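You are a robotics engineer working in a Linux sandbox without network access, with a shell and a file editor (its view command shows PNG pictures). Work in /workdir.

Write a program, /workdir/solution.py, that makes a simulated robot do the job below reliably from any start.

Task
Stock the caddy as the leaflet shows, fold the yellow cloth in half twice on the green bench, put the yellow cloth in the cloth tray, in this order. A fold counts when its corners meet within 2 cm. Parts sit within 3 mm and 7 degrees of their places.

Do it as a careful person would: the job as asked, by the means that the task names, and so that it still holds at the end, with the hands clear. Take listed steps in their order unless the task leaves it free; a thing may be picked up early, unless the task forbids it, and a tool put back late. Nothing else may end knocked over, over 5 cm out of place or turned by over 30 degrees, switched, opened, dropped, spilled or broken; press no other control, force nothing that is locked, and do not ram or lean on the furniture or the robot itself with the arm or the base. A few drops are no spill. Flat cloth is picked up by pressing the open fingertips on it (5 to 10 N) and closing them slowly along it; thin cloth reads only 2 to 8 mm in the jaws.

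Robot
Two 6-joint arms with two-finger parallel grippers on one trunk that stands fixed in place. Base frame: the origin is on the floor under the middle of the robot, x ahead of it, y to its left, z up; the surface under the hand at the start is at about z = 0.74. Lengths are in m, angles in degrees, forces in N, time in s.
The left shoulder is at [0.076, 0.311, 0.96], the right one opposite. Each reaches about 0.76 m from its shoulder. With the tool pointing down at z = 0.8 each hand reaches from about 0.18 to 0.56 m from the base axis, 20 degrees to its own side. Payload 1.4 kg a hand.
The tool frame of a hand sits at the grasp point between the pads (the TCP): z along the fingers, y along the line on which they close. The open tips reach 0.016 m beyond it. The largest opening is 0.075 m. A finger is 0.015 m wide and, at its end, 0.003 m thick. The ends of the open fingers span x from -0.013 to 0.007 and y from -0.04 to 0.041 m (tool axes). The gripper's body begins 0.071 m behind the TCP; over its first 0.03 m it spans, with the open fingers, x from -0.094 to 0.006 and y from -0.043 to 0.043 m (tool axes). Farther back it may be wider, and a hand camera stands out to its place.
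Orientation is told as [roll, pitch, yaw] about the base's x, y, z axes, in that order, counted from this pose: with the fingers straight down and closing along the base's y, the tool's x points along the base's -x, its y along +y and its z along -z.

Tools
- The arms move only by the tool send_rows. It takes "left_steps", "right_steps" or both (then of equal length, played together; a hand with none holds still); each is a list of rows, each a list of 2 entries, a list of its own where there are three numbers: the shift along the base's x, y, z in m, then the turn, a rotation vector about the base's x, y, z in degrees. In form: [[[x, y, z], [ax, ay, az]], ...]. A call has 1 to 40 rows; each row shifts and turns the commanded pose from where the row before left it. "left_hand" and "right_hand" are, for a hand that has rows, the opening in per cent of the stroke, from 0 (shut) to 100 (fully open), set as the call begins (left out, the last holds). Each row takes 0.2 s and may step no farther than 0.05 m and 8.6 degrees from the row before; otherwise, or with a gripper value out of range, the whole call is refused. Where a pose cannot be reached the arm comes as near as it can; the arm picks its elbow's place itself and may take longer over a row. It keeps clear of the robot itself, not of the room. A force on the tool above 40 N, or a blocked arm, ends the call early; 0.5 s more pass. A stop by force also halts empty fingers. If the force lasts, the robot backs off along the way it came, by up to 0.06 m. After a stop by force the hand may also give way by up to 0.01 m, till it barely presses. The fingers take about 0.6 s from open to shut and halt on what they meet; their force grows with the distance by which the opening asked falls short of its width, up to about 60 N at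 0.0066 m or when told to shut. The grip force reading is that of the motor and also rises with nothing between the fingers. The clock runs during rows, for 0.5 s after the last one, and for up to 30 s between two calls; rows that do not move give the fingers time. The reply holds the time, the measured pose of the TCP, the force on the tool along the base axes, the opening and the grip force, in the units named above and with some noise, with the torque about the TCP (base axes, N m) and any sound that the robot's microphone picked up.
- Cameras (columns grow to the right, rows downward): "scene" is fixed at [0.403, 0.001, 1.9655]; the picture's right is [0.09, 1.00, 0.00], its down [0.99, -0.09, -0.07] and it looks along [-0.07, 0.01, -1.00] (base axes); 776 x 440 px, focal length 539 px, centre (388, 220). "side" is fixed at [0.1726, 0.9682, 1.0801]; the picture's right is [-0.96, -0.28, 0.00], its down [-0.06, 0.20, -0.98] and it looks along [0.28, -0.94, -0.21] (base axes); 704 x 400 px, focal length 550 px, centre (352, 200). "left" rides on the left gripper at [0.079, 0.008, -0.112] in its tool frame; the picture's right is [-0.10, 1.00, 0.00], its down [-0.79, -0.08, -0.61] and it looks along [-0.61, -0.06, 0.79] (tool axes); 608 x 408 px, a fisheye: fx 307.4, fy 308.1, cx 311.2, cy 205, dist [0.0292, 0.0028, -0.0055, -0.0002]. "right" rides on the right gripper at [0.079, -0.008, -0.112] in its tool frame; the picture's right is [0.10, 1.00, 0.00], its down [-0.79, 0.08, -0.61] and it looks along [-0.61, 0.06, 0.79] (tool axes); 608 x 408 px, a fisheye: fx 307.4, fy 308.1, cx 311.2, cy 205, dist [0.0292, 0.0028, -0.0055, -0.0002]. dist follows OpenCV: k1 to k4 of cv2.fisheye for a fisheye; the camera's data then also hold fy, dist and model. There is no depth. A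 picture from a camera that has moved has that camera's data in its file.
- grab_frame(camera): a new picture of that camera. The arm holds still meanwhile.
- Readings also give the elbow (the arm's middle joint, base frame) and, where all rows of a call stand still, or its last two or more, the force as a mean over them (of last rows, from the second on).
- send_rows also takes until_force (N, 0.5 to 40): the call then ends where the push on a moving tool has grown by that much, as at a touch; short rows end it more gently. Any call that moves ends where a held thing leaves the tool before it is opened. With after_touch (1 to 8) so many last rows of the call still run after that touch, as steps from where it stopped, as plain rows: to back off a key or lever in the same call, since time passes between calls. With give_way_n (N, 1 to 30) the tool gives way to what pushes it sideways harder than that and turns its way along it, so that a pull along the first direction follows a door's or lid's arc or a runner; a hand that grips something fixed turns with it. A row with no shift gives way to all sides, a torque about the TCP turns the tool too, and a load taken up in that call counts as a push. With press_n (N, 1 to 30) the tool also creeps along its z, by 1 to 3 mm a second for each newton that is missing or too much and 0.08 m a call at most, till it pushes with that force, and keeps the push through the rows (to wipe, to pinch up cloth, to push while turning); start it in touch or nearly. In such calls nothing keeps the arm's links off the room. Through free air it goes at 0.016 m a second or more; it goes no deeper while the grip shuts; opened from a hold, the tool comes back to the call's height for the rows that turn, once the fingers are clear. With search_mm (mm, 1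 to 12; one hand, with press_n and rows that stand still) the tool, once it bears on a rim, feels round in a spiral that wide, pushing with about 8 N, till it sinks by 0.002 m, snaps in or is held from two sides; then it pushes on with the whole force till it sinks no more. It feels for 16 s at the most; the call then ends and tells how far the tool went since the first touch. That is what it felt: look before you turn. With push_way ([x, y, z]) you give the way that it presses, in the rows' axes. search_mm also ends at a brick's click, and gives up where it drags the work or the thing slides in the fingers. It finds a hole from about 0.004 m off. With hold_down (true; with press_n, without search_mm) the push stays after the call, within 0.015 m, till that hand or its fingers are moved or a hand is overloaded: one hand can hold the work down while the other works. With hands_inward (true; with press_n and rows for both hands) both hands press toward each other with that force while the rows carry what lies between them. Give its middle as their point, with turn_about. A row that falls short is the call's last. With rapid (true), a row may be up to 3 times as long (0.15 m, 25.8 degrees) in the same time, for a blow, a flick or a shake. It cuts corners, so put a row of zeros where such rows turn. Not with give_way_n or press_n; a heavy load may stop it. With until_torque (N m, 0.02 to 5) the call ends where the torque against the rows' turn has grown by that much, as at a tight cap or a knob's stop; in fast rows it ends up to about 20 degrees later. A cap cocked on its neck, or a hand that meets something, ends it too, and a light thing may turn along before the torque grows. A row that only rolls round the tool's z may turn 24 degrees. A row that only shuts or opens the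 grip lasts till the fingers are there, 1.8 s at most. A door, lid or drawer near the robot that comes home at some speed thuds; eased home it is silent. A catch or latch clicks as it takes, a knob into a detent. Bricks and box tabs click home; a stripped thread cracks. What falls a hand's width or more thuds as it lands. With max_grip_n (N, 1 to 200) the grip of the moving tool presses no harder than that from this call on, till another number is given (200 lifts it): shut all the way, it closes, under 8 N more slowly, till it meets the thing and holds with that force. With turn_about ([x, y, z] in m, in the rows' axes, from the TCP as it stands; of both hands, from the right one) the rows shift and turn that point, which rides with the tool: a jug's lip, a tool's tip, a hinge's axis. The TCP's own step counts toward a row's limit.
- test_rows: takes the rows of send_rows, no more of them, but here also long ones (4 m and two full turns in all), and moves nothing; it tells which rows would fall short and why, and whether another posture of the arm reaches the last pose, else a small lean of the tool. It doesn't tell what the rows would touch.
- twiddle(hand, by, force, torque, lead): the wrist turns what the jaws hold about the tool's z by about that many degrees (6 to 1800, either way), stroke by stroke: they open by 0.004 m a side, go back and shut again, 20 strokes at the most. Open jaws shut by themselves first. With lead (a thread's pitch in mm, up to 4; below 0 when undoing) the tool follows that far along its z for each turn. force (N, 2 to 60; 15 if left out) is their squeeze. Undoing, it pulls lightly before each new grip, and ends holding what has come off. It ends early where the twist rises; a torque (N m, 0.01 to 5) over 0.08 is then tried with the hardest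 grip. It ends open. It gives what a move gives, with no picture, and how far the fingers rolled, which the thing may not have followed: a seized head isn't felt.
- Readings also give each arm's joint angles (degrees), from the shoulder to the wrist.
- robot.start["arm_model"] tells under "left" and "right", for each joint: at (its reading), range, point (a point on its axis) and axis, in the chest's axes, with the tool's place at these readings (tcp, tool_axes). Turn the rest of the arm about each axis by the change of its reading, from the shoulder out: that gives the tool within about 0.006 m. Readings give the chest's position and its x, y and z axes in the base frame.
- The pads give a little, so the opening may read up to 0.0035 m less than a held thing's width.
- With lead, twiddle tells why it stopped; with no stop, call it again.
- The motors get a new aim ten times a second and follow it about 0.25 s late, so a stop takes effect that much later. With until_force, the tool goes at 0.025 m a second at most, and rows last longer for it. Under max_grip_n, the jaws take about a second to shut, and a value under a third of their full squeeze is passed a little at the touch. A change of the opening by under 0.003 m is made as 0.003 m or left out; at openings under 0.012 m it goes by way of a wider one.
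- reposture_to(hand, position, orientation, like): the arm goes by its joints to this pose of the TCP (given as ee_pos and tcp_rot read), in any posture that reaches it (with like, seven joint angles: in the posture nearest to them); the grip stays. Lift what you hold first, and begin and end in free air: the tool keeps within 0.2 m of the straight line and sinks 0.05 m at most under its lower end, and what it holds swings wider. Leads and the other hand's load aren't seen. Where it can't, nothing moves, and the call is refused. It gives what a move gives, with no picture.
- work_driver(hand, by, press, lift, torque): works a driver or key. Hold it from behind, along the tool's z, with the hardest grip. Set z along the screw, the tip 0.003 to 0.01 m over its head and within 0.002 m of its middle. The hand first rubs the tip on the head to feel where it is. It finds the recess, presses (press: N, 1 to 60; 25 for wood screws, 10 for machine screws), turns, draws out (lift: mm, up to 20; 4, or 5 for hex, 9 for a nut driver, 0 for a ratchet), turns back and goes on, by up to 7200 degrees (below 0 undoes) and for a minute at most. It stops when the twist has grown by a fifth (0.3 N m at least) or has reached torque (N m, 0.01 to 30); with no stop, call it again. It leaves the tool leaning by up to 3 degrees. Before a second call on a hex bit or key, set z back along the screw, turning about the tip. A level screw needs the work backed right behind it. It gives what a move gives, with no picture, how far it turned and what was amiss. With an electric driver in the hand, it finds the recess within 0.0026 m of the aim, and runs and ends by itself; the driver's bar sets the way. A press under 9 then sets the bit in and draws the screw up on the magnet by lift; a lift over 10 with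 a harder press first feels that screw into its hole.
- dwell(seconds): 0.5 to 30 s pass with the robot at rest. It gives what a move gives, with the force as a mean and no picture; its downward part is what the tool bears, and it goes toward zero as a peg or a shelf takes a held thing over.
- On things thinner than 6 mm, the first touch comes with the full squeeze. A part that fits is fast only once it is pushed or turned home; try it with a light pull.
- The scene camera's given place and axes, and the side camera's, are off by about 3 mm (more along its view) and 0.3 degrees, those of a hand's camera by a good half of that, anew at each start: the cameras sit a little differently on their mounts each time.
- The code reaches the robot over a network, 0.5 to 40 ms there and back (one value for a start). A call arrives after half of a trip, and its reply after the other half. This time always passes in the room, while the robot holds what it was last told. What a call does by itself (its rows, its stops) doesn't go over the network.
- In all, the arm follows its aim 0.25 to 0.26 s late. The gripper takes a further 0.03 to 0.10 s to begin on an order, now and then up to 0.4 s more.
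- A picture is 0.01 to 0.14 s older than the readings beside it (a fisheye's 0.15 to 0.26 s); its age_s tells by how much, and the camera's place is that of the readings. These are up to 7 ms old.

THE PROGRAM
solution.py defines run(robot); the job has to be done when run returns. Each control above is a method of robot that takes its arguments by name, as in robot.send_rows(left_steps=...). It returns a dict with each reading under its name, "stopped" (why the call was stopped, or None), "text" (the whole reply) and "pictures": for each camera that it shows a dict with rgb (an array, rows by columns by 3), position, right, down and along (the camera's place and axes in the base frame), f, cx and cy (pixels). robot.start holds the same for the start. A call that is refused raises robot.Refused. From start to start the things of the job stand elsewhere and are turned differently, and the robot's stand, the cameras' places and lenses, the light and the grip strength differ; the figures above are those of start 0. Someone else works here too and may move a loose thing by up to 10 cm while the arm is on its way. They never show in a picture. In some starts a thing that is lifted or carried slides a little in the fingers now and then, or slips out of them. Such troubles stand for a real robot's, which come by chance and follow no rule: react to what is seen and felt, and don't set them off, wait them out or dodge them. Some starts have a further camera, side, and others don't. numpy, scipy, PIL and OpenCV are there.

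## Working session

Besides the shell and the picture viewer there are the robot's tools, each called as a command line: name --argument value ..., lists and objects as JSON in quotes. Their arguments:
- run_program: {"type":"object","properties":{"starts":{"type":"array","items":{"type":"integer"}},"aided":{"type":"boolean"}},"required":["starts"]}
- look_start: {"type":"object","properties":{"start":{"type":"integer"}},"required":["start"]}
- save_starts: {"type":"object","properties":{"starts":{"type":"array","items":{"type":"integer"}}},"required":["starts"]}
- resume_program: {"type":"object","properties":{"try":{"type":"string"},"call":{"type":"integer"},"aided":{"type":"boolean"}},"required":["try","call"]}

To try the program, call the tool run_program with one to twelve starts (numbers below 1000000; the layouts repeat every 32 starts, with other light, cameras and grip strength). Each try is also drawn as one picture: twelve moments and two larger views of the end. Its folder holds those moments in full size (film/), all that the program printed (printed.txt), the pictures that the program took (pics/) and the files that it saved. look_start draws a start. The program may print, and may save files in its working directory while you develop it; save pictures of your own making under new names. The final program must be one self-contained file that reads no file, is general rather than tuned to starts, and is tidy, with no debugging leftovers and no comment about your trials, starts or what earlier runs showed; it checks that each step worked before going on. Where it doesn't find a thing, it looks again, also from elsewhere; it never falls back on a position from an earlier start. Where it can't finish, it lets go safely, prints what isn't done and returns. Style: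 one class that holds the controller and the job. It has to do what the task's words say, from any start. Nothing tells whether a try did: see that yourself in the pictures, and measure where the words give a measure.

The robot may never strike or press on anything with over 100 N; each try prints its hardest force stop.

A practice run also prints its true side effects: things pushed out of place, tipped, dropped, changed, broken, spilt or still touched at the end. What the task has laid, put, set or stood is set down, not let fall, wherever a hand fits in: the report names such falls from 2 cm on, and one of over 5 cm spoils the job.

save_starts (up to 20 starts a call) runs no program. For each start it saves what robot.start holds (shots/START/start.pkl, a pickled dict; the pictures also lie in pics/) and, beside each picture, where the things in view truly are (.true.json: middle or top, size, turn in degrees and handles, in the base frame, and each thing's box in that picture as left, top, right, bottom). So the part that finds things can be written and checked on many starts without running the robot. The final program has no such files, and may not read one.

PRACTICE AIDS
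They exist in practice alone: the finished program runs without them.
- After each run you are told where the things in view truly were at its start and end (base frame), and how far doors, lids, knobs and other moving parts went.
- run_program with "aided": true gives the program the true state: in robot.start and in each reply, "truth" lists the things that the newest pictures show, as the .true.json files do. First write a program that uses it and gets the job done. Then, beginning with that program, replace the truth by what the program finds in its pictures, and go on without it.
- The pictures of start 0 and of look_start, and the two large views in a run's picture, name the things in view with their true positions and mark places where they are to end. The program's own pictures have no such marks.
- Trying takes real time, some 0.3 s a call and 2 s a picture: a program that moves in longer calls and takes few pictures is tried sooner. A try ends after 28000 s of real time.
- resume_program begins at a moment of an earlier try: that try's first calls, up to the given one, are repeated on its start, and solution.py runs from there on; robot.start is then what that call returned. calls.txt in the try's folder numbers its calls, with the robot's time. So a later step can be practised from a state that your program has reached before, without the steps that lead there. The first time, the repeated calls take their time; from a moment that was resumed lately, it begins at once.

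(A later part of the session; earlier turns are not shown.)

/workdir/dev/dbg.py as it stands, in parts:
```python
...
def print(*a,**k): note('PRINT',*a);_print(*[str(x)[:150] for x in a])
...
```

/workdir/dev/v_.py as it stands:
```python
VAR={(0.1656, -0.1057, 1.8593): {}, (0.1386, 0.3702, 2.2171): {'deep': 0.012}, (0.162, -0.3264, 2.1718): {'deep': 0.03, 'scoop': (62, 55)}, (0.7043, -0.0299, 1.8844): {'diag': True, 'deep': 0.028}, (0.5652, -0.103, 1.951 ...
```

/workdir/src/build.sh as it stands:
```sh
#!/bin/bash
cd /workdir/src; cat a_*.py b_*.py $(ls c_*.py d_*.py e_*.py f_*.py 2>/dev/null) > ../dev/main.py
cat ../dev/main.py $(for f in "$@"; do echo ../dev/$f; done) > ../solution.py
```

```bash
cd /workdir/src; cat d_caddy.py; cd ../dev; cat x4.py mk.py var.py t3.sh t1.sh
```

```text
    # ---- finding the things

    def look_from_above(self):
        """Parks the arms and brings all that the scene camera shows up to date."""
        self.park(*HANDS)
        seen = self.look("scene")
        for name in KINDS:
            if name in self.things and name not in seen and self.things[name].parent is None:
                self.find(name, within=0.14) or self.find(name)
            elif name not in self.things:
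                self.find(name)
            if name == "tray" and self.leaflet is None:
                self.leaflet = find_leaflet(self.view, self.bodies())
                mask_out(self.view, [] if self.leaflet is None else [self.leaflet])
        self.overview = self.view

    def search_for(self, name):
        """Finds a thing that is not where it was: from above, then with a hand from several sides."""
        hand = "right" if name == "tray" else "left"
        last = self.frame(name)[:3, 3] if name in self.things else None
        if name in ITEMS:
            self.things.pop(name, None)
        if not self.children(hand):
            self.look_from_above()
            if name in self.view.seen or name in ITEMS and self.find(name, lying=True):
                return
        places = [] if last is None else [(last, 0.0), (last, 0.35), (last, -0.35)]
        places += [(SHOULDER[hand] + reach * heading_vector(angle * DEG), 0.0)
                   for reach in (0.3, 0.5) for angle in (30, 0, -20 if hand == "right" else -30)]
        for place, side in places:
            if name in self.peer(hand, place, side) or self.find(name) or name in ITEMS and self.find(name, lying=True):
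                return
        raise RuntimeError(f"the {name} is nowhere to be seen")

    def confirm(self, hand, name):
        """Looks with a hand. True if the thing is where it was thought, False if it had to be found anew."""
        lying = not self.upright(name)
        if name in self.look(hand):
            quality = self.view.seen[name].quality
            return name not in ITEMS or quality > 0.7 or not self.find(name, 0.015, lying, better_than=quality + 0.1)
        if not self.find(name, 0.14, lying):
            self.search_for(name)
        return False

    def upright(self, name):
        return self.frame(name)[2, 2] > 0.9

    # ---- choosing how to hold an item

    def socket(self, name):
        return self.frame("caddy") @ pose(np.r_[ITEMS[name].socket, FLOOR] * MM)

    @staticmethod
    def width(name, grasp):
        """An item's width between the fingers, which grasp it at this pose in its own frame."""
        kind = ITEMS[name]
        return 2 * (kind.half.max() if kind.round else abs(grasp[:2, 1]) @ kind.half)

    def best_placing(self, name, seat, grasp, obstacles):
        """The least strain with which a grasp sets an item on a seat, and the item's turn about its axis for that."""
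        spins = [pose(rotation=rot_z(angle * DEG)) for angle in range(0, 360, 10 if ITEMS[name].round else 180)]
        strains = [strain_of("left", seat @ spin @ grasp, self.width(name, grasp) + 8 * MM, obstacles) for spin in spins]
        return min(strains), spins[np.argmin(strains)]

    @staticmethod
    def grasps(name, upright):
        """Groups of grasps in an item's frame, which hold it alike but for its symmetry, each with its strain."""
        kind = ITEMS[name]
        for hold, (tilt, back) in itertools.product(kind.holds, UPRIGHT_GRASPS if upright else LYING_GRASPS):
            for headings in [np.arange(0, 360, 10)] if kind.round else [(0, 180), (90, 270)]:
                group = [pose((hold * UP - back * np.sign(tilt) * heading_vector(heading * DEG)) * MM,
                              leaning(heading * DEG, tilt * DEG)) for heading in headings]
                if hand_distance(apply(inv(group[0]), kind.points), STROKE).min() > 2 * MM:
                    yield group, (((tilt - 12) / 35) ** 2 if upright else (back / 8) ** 2) + abs(hold - kind.holds[0]) / 8

    def plan(self, name, start, seat):
        """The least strain with which an item goes from start to seat in one grasp, and that grasp."""
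        obstacles = self.obstacles(name)
        best = Bag(strain=np.inf, grasp=None, seat=seat)
        for group, strain in self.grasps(name, min(start[2, 2], seat[2, 2]) > 0.9):
            if strain < best.strain:
                strain += self.best_placing(name, seat, group[0], obstacles)[0]
            if strain < best.strain:
                opening = self.width(name, group[0]) + 16 * MM
                strains = [strain + strain_of("left", start @ grasp, opening, obstacles) for grasp in group]
                if min(strains) < best.strain:
                    best.strain, best.grasp = min(strains), group[np.argmin(strains)]
        return best

    def free_spots(self, name):
        """A few places on the bench, apart from each other, where the left hand has room to set an item down."""
        places = lattice(np.arange(0.2, 0.7, 0.02), np.arange(-0.2, 0.7, 0.02))
        room = np.minimum(room_map(self.overview, "bench")(places) + 0.025, 0.1)
        room = np.minimum(room, cKDTree(self.obstacles(name)[:, :2]).query(places)[0])
        reach = norm(places - SHOULDER["left"][:2], axis=1)
        merit = np.where((room > 0.055) & (places[:, 0] > 0.25) & (reach < 0.5), room - 0.3 * abs(reach - 0.36), -1)
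        spots = []
        while len(spots) < 3 and merit.max() > -1:
            spots.append(np.r_[places[merit.argmax()], 0])
            merit[norm(places - spots[-1][:2], axis=1) < 0.1] = -1
        return spots

    def stopovers(self, name, lying=False):
        """Poses on the bench, each with the strain that it takes to get the item from there into its socket."""
        options = []
        for spot in self.free_spots(name):
            standing = [shifted(frame, spot) for frame in resting(ITEMS[name], False)[::4]]
            standing = [(seat, self.plan(name, seat, self.socket(name)).strain) for seat in standing]
            if lying:
                seat, strain = min(standing, key=lambda option: option[1])
                laid = [shifted(frame, spot) for frame in resting(ITEMS[name], True)[::3]]
                standing = [(frame, strain + self.plan(name, frame, seat).strain) for frame in laid]
            options += [option for option in standing if option[1] < np.inf]
        return options

    def route(self, name):
        """The next move of an item: into its socket if that is easy, else to a stopover on the bench."""
        start = self.frame(name)
        direct = self.plan(name, start, self.socket(name))
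        moves = [(direct.strain, Bag(grasp=direct.grasp, seat=None))] if self.upright(name) else []
        for lying in (False,) if self.upright(name) else (False, True):
            if min((strain for strain, _ in moves), default=np.inf) > (8 if self.upright(name) else 30):
                for seat, onward in self.stopovers(name, lying):
                    move = self.plan(name, start, seat)
                    moves.append((move.strain + onward + 4, move))
        strain, move = min(moves, key=lambda option: option[0], default=(np.inf, None))
        if strain == np.inf:
            raise RuntimeError(f"there is no way to take hold of the {name}")
        return move

    # ---- stocking the caddy

    def held(self, name):
        """The left tool's pose in the frame of an item."""
        return inv(self.frame(name)) @ self.frame("left")

    def pick(self, name, grasp):
        """Takes an item off the bench. False if it has moved meanwhile, so that the grasp must be chosen anew."""
        def goal(height):
            return shifted(self.frame(name) @ grasp, height * UP)

        width, planned = self.width(name, grasp), goal(0)
        self.grip({"left": width + 16 * MM})
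        self.travel({"left": goal(0.075)})
        for height in (0.04, 0.0):
            if not self.confirm("left", name) or norm(goal(0)[:3, 3] - planned[:3, 3]) > 0.012:
                return False
            self.move({"left": goal(height)}, pace=0.015)
        for _ in range(3):
            if name not in self.look("left"):
                raise RuntimeError(f"the {name} is not between the fingers")
            if norm(goal(0)[:3, 3] - self.frame("left")[:3, 3]) < 3.5 * MM:
                break
            self.move({"left": goal(0)})
        self.grip({"left": 0}, force=ITEMS[name].squeeze, rows=5)
        if not 0.7 * width - 2 * MM < self.arms["left"].gap < width + 5 * MM:
            raise RuntimeError(f"the fingers did not close on the {name}")
        self.attach(name, "left")
        closing = self.held(name)[:3, 1]
        self.things[name].local[1, 3] -= apply(inv(self.held(name)), self.held(name)[2, 3] * UP)[1]
        self.loosen(name, np.diag(np.square([0.5 * MM] * 3 + [1.5 * DEG] * 2 + [2 * DEG * (not ITEMS[name].round)]))
                    + np.outer(*[np.r_[closing * 2 * MM, 0, 0, 0]] * 2))
        self.look("left")
        self.move({"left": shifted(self.frame("left"), 0.03 * UP)}, pace=0.015)
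        self.check_hold(name)
        return True

    def check_hold(self, name):
        """Looks with the left hand, makes sure that it still holds the item, and gives the names of the things seen."""
        for _ in range(2):
            seen = self.look("left")
            if name in seen and self.arms["left"].gap > ITEMS[name].half.min():
                return seen
        raise RuntimeError(f"the {name} has slipped")

    def let_go(self, name, parent, seat):
        """Opens the fingers from an item that rests on a seat, and draws them up."""
        self.grip({"left": self.width(name, self.held(name)) + 8 * MM}, rows=3)
        self.enter(name, parent, seat, resting_doubt(seat, (0.7 if parent else 3) * MM, 1 * DEG))
        self.move({"left": shifted(self.frame("left"), 0.06 * UP)}, pace=0.015)
        if name not in self.look("left") and name not in self.look("left"):
            raise RuntimeError(f"the {name} did not stay where it was put")

    def set_down(self, name, seat=None):
        """Sets the held item on the bench, by default where it is easiest to carry on from."""
        options = [(seat, 0)] if seat is not None else self.stopovers(name) or self.stopovers(name, lying=True)
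        placings = [(*self.best_placing(name, seat, self.held(name), self.obstacles()), seat, onward)
                    for seat, onward in options]
        strain, spin, seat, _ = min(placings, key=lambda placing: placing[0] + placing[3], default=[np.inf] * 4)
        if strain == np.inf:
            raise RuntimeError(f"there is no room to set the {name} down")
        self.travel({"left": shifted(seat @ spin, 0.03 * UP) @ self.held(name)})
        for height in (0.008, -0.002):
            self.check_hold(name)
            self.move({"left": shifted(seat @ spin, height * UP) @ self.held(name)}, pace=0.008)
        self.check_hold(name)
        self.let_go(name, None, shifted(seat @ spin, (self.frame(name) - seat)[:3, 3] * (1, 1, 0)))

    def insert(self, name):
        """Puts the held item into its socket, or on the bench if the socket cannot be reached with this hold."""
        def lower(height, pace):
            self.move({"left": shifted(self.socket(name) @ spin, height * UP) @ self.held(name)}, pace=pace)
            if "caddy" not in self.check_hold(name) and "caddy" not in self.check_hold(name):
                raise RuntimeError("the caddy has been moved")
            return apply(inv(self.socket(name)), self.frame(name)[:3, 3])

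        depth = (RIM - FLOOR) * MM
        strain, spin = self.best_placing(name, self.socket(name), self.held(name), self.obstacles())
        if strain == np.inf:
            return self.set_down(name)
        self.travel({"left": shifted(self.socket(name) @ spin, (depth + 0.03) * UP) @ self.held(name)})
        if not self.confirm("left", "caddy"):
            return
        for _ in range(8):
            if norm(lower(depth + 0.005, 0.012)[:2]) < 4 * MM and lower(depth - 0.009, 0.006)[2] < depth - 0.005:
                break
            lower(depth + 0.015, 0.012)
        else:
            raise RuntimeError(f"the {name} does not enter its socket")
        if not any(lower(-push, 0.008)[2] < 2.5 * MM for push in (0.002, 0.005, 0.008)):
            raise RuntimeError(f"the {name} does not reach the bottom of its socket")
        self.let_go(name, "caddy", self.socket(name) @ spin)

    def stocked(self, name):
        return name in self.things and self.things[name].parent == "caddy"

    def regain(self, name):
        """After a setback: lifts the hand clear, and finds out whether it still holds the item or where that is."""
        holding = self.children("left") and self.arms["left"].gap > ITEMS[name].half.min()
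        if not holding:
            self.grip({"left": min(self.arms["left"].gap + 12 * MM, STROKE)})
        self.move({"left": shifted(self.frame("left"), 0.035 * UP)}, pace=0.015)
        if holding:
            return
        self.enter(name, "caddy", self.socket(name), resting_doubt(self.socket(name), 0.7 * MM, 1 * DEG))
        self.peer("left", self.socket(name)[:3, 3])
        if not convincing(self.view.seen.get(name), 0.5):
            self.search_for(name)

    def stock(self, name):
        """Brings an item into its socket from wherever it is."""
        upset = False
        for _ in range(8):
            try:
                if upset:
                    upset = False
                    self.regain(name)
                if name not in self.things:
                    self.search_for(name)
                if self.stocked(name):
                    return True
                if self.children("left"):
                    self.insert(name)
                    continue
                move = self.route(name)
                if self.pick(name, move.grasp) and move.seat is not None:
                    self.set_down(name, move.seat)
            except RuntimeError as trouble:
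                print(f"{name}: {trouble}")
                upset = True
        return self.stocked(name) and not upset

    def stock_caddy(self):
        """Stocks the caddy in the leaflet's steps. Within a step the far sockets come first, which leaves most room."""
        self.look_from_above()
        for name in KINDS:
            if name not in self.things:
                self.search_for(name)
        for side in (0.3, -0.3):
            self.peer("left", self.frame("caddy")[:3, 3], side)
        for step in LEAFLET_STEPS:
            for name in sorted(step, key=lambda name: -norm(self.socket(name)[:2, 3] - SHOULDER["left"][:2])):
                if not self.stock(name):
                    raise RuntimeError(f"the {name} is not in the caddy")
def cl(j,tag,*cams):
    if cams:
        for c in (*(cams if tag in('pinched','lifted','step') else cams[:1]),*(['scene'] if tag in('over',) else [])): j.robot.grab_frame(camera=c)
    t=j.robot.truth.get('yellow cloth');c=np.array(t['own_corners'])*1000
    ex=[]
    if tag in('touch','pinched','step'):
        for h in cams:
            tip=apply(j.frame(h),TIP)*1000;y=j.frame(h)[:3,1]
            ex+=[h[0],tip.round().astype(int).tolist(),'roll %.1f'%(y[2]/DEG),'d',((c-tip)@y).round().astype(int).tolist()]
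    j.say('CLOTH',tag,c.round().astype(int).tolist(),*ex,'top',t.get('top_z'))
    r=lambda v:v.round().astype(int).tolist()
    ctr=np.array(t['centre'])*1000
    if tag=='survey' and j.folds==1:
        R=rot_z(bearing(ctr-c.mean(0)));print('F1',r((c[0]-c[3])@R),r((c[1]-c[2])@R))
    if j.folds==2 or tag=='FOLD2':
        R=rot_z(bearing(ctr-c.mean(0))+np.pi/4)
        (print if tag in('FOLD2','TRAY') else note)('  S',tag,[r((x-c.mean(0))@R) for x in c],round(max(norm(a-b) for a in c for b in c)),'top',t.get('top_z'))
    return c
Dbg.cl=cl
VAR={}
def experiment(j):
    for h in HANDS: j.take_aim(h)
    j.look_from_above()
    c=cl(j,'start');V=VAR[min(VAR,key=lambda k:norm(j.scene_pose[:3,3]-k))];P.update(V);note('VAR',V)
    for side in (.3,-.4): j.peer('left',j.frame('caddy')[:3,3],side)
    j.survey_cloth()
    for side in (.25,-.25): j.peer('right',j.corners().mean(0),side);j.sight_cloth()
    j.fold();j.fold();j.stow_cloth()
    j.look_from_above();cl(j,'TRAY')
A=dict();B=dict(deep=.012);C=dict(deep=.030,scoop=(62,55));D=dict(diag=True,deep=.028)
V={3:A,35:B,67:C,99:D,10:A,42:B,74:C,106:D,7:A,39:D,29:B,61:C}
print(V)
import sys,geo,numpy as np
V=eval(sys.argv[1]);out={}
for i,v in V.items(): out[tuple(float(x) for x in geo.load(i)['pictures']['scene']['position'])]=v
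open('v_.py','w').write('VAR='+repr(out)+'\n')
python - <<'F' > /tmp/cmds
V=eval(__import__('subprocess').check_output(['python','mk.py']))
for k,v in V.items(): print('python t1.py "[%d]" "%s"'%(k%32,v))
F
tr '\n' '\0' < /tmp/cmds | xargs -0 -P2 -n1 bash -c | sed 's/\[15, 15\]//;s/\[35, 35\]//;s/, /,/g;s/gap \[[^]]*\]//g;s/  */ /g'
(python t1.py "range(0,32,2)" "${1:-{\}}" > /tmp/a.txt & python t1.py "range(1,32,2)" "${1:-{\}}" >/tmp/b.txt; wait); sort -n /tmp/a.txt /tmp/b.txt | sed 's/\[15, 15\]//;s/\[35, 35\]//;s/, /,/g;s/  */ /g'
```

```bash
cd /workdir/dev; cat dbg.py; cat tab.py; cat tab1.py; cat sm.sh; ls ../runs | tail -30
```

```text
import pickle,time,traceback
np.set_printoptions(precision=1,suppress=True,linewidth=220)
TN={'caddy':'caddy','tray':'cloth tray','tissue pack':'blue tissue pack','dropper bottle':'dropper bottle','air blower':'red air blower','finger cot jar':'finger cot jar','swab tube':'swab tube','inspection torch':'purple inspection torch'}
LOG=[]
_print=print
def note(*a): LOG.append(' '.join(map(str,a)))
def print(*a,**k): note('PRINT',*a);_print(*[str(x)[:150] for x in a])
class Tap:
    def __init__(s,robot): s.r=robot;s.start=robot.start;s.Refused=robot.Refused;s.log=[('start',{},robot.start)];s.truth={};s.time=0;s.n=0
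    def __getattr__(s,k):
        def f(**kw):
            r=getattr(s.r,k)(**kw);s.log.append((k,kw,r));s.time=r.get('time',s.time);s.n+=1
            for t in r.get('truth') or []:
                if t['name']!='cloth tray' or 'top' in t: s.truth[t['name']]=t
            if k!='test_rows':
                ex=[l for l in r['text'].split('\n') if k!='grab_frame' and (not l.startswith(('left_','right_','chest','time','left joints','right joints')))]
                if ex or r['stopped']: note('    TEXT',k,r['stopped'],ex)
            return r
        return f
class Dbg(Job):
    def say(s,*a): note('[%d %.0f]'%(s.robot.n,s.robot.time),*a)
    def measure(s,camera,name,extra=None):
        f=Job.measure(s,camera,name,extra)
        if f is not None: s.notes.append('%s%s %.2f/%.2f/%.1f'%(name[:3],'' if name in s.view.seen else '!',f.edges,f.quality,f.surprise))
        return f
    notes=[]
    def look(s,camera):
        s.notes=[];t=time.time();r=Job.look(s,camera);s.say('look',camera,'%.1fs'%(time.time()-t),'; '.join(s.notes))
        s.robot.log.append(('state',dict(camera=camera,eye=s.eye(camera),frames={n:s.frame(n) for n in [*HANDS,*s.things]},seen=r,leaflet=s.leaflet,gap={h:s.arms[h].gap for h in HANDS},parents={n:t.parent for n,t in s.things.items()}),None));return r
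    def find(s,name,*a,**k):
        s.notes=[];r=Job.find(s,name,*a,**k);s.say('find',name,a,k,r,s.frame(name)[:3,3]*1000 if r else '',s.notes);return r
    def follow(s,paths,**kw):
        Job.follow(s,paths,**kw)
        if VERBOSE: s.say('  move',*['%s %s err %s'%(h,s.frame(h)[:3,3]*1000,(s.frame(h)[:3,3]-forward(h,p[-1])[:3,3])*1000) for h,p in paths.items()])
    def terr(s,n):
        t=s.robot.truth.get(TN[n])
        if t is None: return None
        return (apply(s.frame(n),KINDS[n].height/2*UP)-t.get('centre',t.get('top')))*1000
VERBOSE=False
def run(robot):
    tap=Tap(robot);j=Dbg(tap)
    try: experiment(j)
    except Exception as e: note(traceback.format_exc());_print('EXC',repr(e)[:200])
    finally: pickle.dump(tap.log,open('log.pkl','wb'));open('log.txt','w').write('\n'.join(LOG)+'\n')
import re,sys,glob,numpy as np
from numpy.linalg import norm
for r in sys.argv[1:]:
  for d in sorted(glob.glob('../runs/0%s_start*'%r),key=lambda x:int(x.split('start')[1])):
    L=open(d+'/log.txt').read().split('\n');var='';st=[];cur=None
    for l in L:
        if l.startswith('VAR'): var=l[4:].replace("'",'').replace(' ','')
        m=re.search(r'CLOTH (\w+) (\[\[.*?\]\])',l)
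        if m:
            c=np.array(eval(m[2]),float)
            if m[1]=='touch': cur=dict(touch=c);st.append(cur)
            elif cur is not None and m[1] not in cur: cur[m[1]]=c
        if 'PINCH' in l and cur is not None: cur['g']=re.findall(r'(?:soft|firm|left|right) ([\d.]+)',l);cur['f']=re.findall(r'([\d.]+)\s*\]',l)
    out=''
    if len(st)>1 and 'laid' in st[1]:
        s=st[1];t=s['touch'];u=t[[1,2]].mean(0)-t[[0,3]].mean(0);u[2]=0;u/=norm(u);v=np.cross([0,0,1],u)
        f1=(t[3]-t[0])@u,(t[3]-t[0])@v,(t[2]-t[1])@u,(t[2]-t[1])@v
        o=lambda c,w:' '.join('%3.0f'%x for x in ((c-c.mean(0))@w)[[3,0,1,2]])
        e=s.get('FOLD2',s.get('survey',s['laid']))
        out='F1 %3.0f %3.0f %3.0f %3.0f|g %s f %s|z %s|x %s|y %s|%3.0f'%(*f1,'/'.join(x.split('.')[0] for x in s['g']),'/'.join(x.split('.')[0] for x in s['f']),o(s['lifted'],np.array([0,0,-1.])),o(e,u),o(e,v),max(norm(a-b) for a in e for b in e))
    print(r,'%3s'%d.split('start')[1],out,var[:70])
exec(open('tab.py').read().split("    out=''")[0]+'''
    out=''
    if st and 'laid' in st[0]:
        s=st[0];t=s['touch'];u=t[[2,3]].mean(0)-t[[0,1]].mean(0);u[2]=0;u/=norm(u);v=np.cross([0,0,1],u)
        e=s.get('survey',s['laid']);z=s['lifted'][:,2];p=s['pinched']
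        out='far %3.0f top|g %s f %s|mv %s|dz %3.0f %3.0f|x %3.0f %3.0f y %3.0f %3.0f'%(norm(t[2]-t[3]),'/'.join(x.split('.')[0] for x in s['g']),'/'.join(x.split('.')[0] for x in s['f']),' '.join('%3.0f'%x for x in ((p-t)@u)[[0,3,1,2]]),z[3]-z[0],z[2]-z[1],(e[0]-e[3])@u,(e[1]-e[2])@u,(e[0]-e[3])@v,(e[1]-e[2])@v)
    print(r,'%3s'%d.split('start')[1],out)
''')
#!/bin/bash
r=$1; pat=$2; shift; shift
for s in "$@"; do echo == $s; grep -E "$pat" /workdir/runs/0${r}_start$s/log.txt | sed 's/CLOTH //; s/, /,/g; s/  */ /g; s/^\[\([0-9]*\) [0-9]*\]/\1/' | cut -c1-${W:-230}; done
030_start39
030_start42
030_start51
030_start58
030_start61
030_start7
032_start10
032_start106
032_start131
032_start138
032_start163
032_start170
032_start3
032_start35
032_start42
032_start67
032_start74
032_start99
033_start10
033_start106
033_start29
033_start3
033_start35
033_start39
033_start42
033_start61
033_start67
033_start7
033_start74
033_start99
```

```bash
cd /workdir/dev; cat > mk.py <<'F'
A=dict();B=dict(deep=.010,sweep=(.09,.09,.06));C=dict(scoop=(30,),deep=.002,sweep=(.05,.05,.05));D=dict(spot=-.10,spread=(.03,.03),deep=.010)
V={3:A,35:B,67:C,10:A,42:D,19:A,51:D,7:C,39:B,29:A,5:B,24:C}
print(V)
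F
python var.py "$(python mk.py)"; cd ../src; ./build.sh dbg.py x4.py v_.py; cd ../dev; bash t3.sh
```

```text
3 e285 HERE 8.7 [472 31] -1 [297 282] P 8.7 [392 33] S 5.5 [440 20] 0 P 3.8 [380 -20] P3 2.1 (2,0,2,12,45,40,60,-78,0.7) 1s
3 e285 HERE 8.6 [472 31] -1 [297 282] P 8.6 [392 33] S 5.5 [440 20] 0 P 3.8 [380 -20] P3 2.2 (2,0,2,12,45,40,60,-78,0.8) 1s
3 e285 HERE 8.6 [472 31] -1 [297 282] P 8.6 [392 33] S 5.5 [440 20] 0 P 3.8 [380 -20] P3 1.9 (2,0,2,12,30,40,50,-78,0.4) 1s
10 e335 HERE inf [602 -83] -2 [296 282] S 5.4 [480 -60] 0 P 4.8 [380 -40] S 10.0 [480 -20] 0 P 4.9 [380 -40] P3 2.8 (2,0,2,24,45,40,60,-83,1.0) 4s
10 e335 HERE inf [602 -83] -2 [296 282] S 5.4 [480 -60] 0 P 4.8 [380 -40] S 10.0 [480 -20] 0 P 4.9 [380 -40] P3 2.7 (2,0,2,24,45,40,60,-83,0.8) 4s
19 e335 HERE inf [593 27] 9 [296 282] S 5.3 [480 20] 0 P 4.8 [380 -20] S 10.1 [480 -20] 0 P 4.9 [380 -40] P3 3.0 (2,0,2,24,45,40,60,-105,1.0) 4s
19 e335 HERE inf [593 27] 9 [296 282] S 5.3 [480 20] 0 P 4.8 [380 -20] S 10.1 [480 -20] 0 P 4.9 [380 -40] P3 2.8 (2,0,2,24,45,40,60,-105,0.8) 4s
7 e235 HERE 3.9 [488 26] 5 [296 281] P 3.9 [392 -22] S 5.0 [420 0] -10 P 3.9 [397 -16] P3 1.5 (2,0,2,12,30,40,50,-69,0.3) 2s
7 e235 HERE 4.0 [488 26] 5 [296 281] P 4.0 [392 -22] S 5.1 [420 0] -10 P 4.0 [397 -16] P3 1.7 (2,0,2,12,45,40,60,-69,0.5) 2s
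29 e235 HERE 3.9 [426 -63] 9 [297 281] P 3.9 [383 -49] S 4.9 [440 -20] -10 P 3.9 [397 -33] P3 2.3 (2,0,2,24,45,40,60,-59,0.6) 2s
5 e285 HERE inf [ 564 -159] 0 [296 281] S 5.0 [ 460 -100] 0 P 4.4 [380 -80] S 5.4 [460 -40] 0 P 3.9 [380 -40] P3 5.2 (2,0,2,36,45,40,35,-69,0.9) 5s
24 e285 HERE inf [560 -17] -3 [296 281] S 4.5 [460 20] 0 P 3.9 [380 0] S 5.6 [460 0] 0 P 4.0 [380 -40] P3 1.8 (2,0,2,12,30,40,50,-76,0.5) 4s
```

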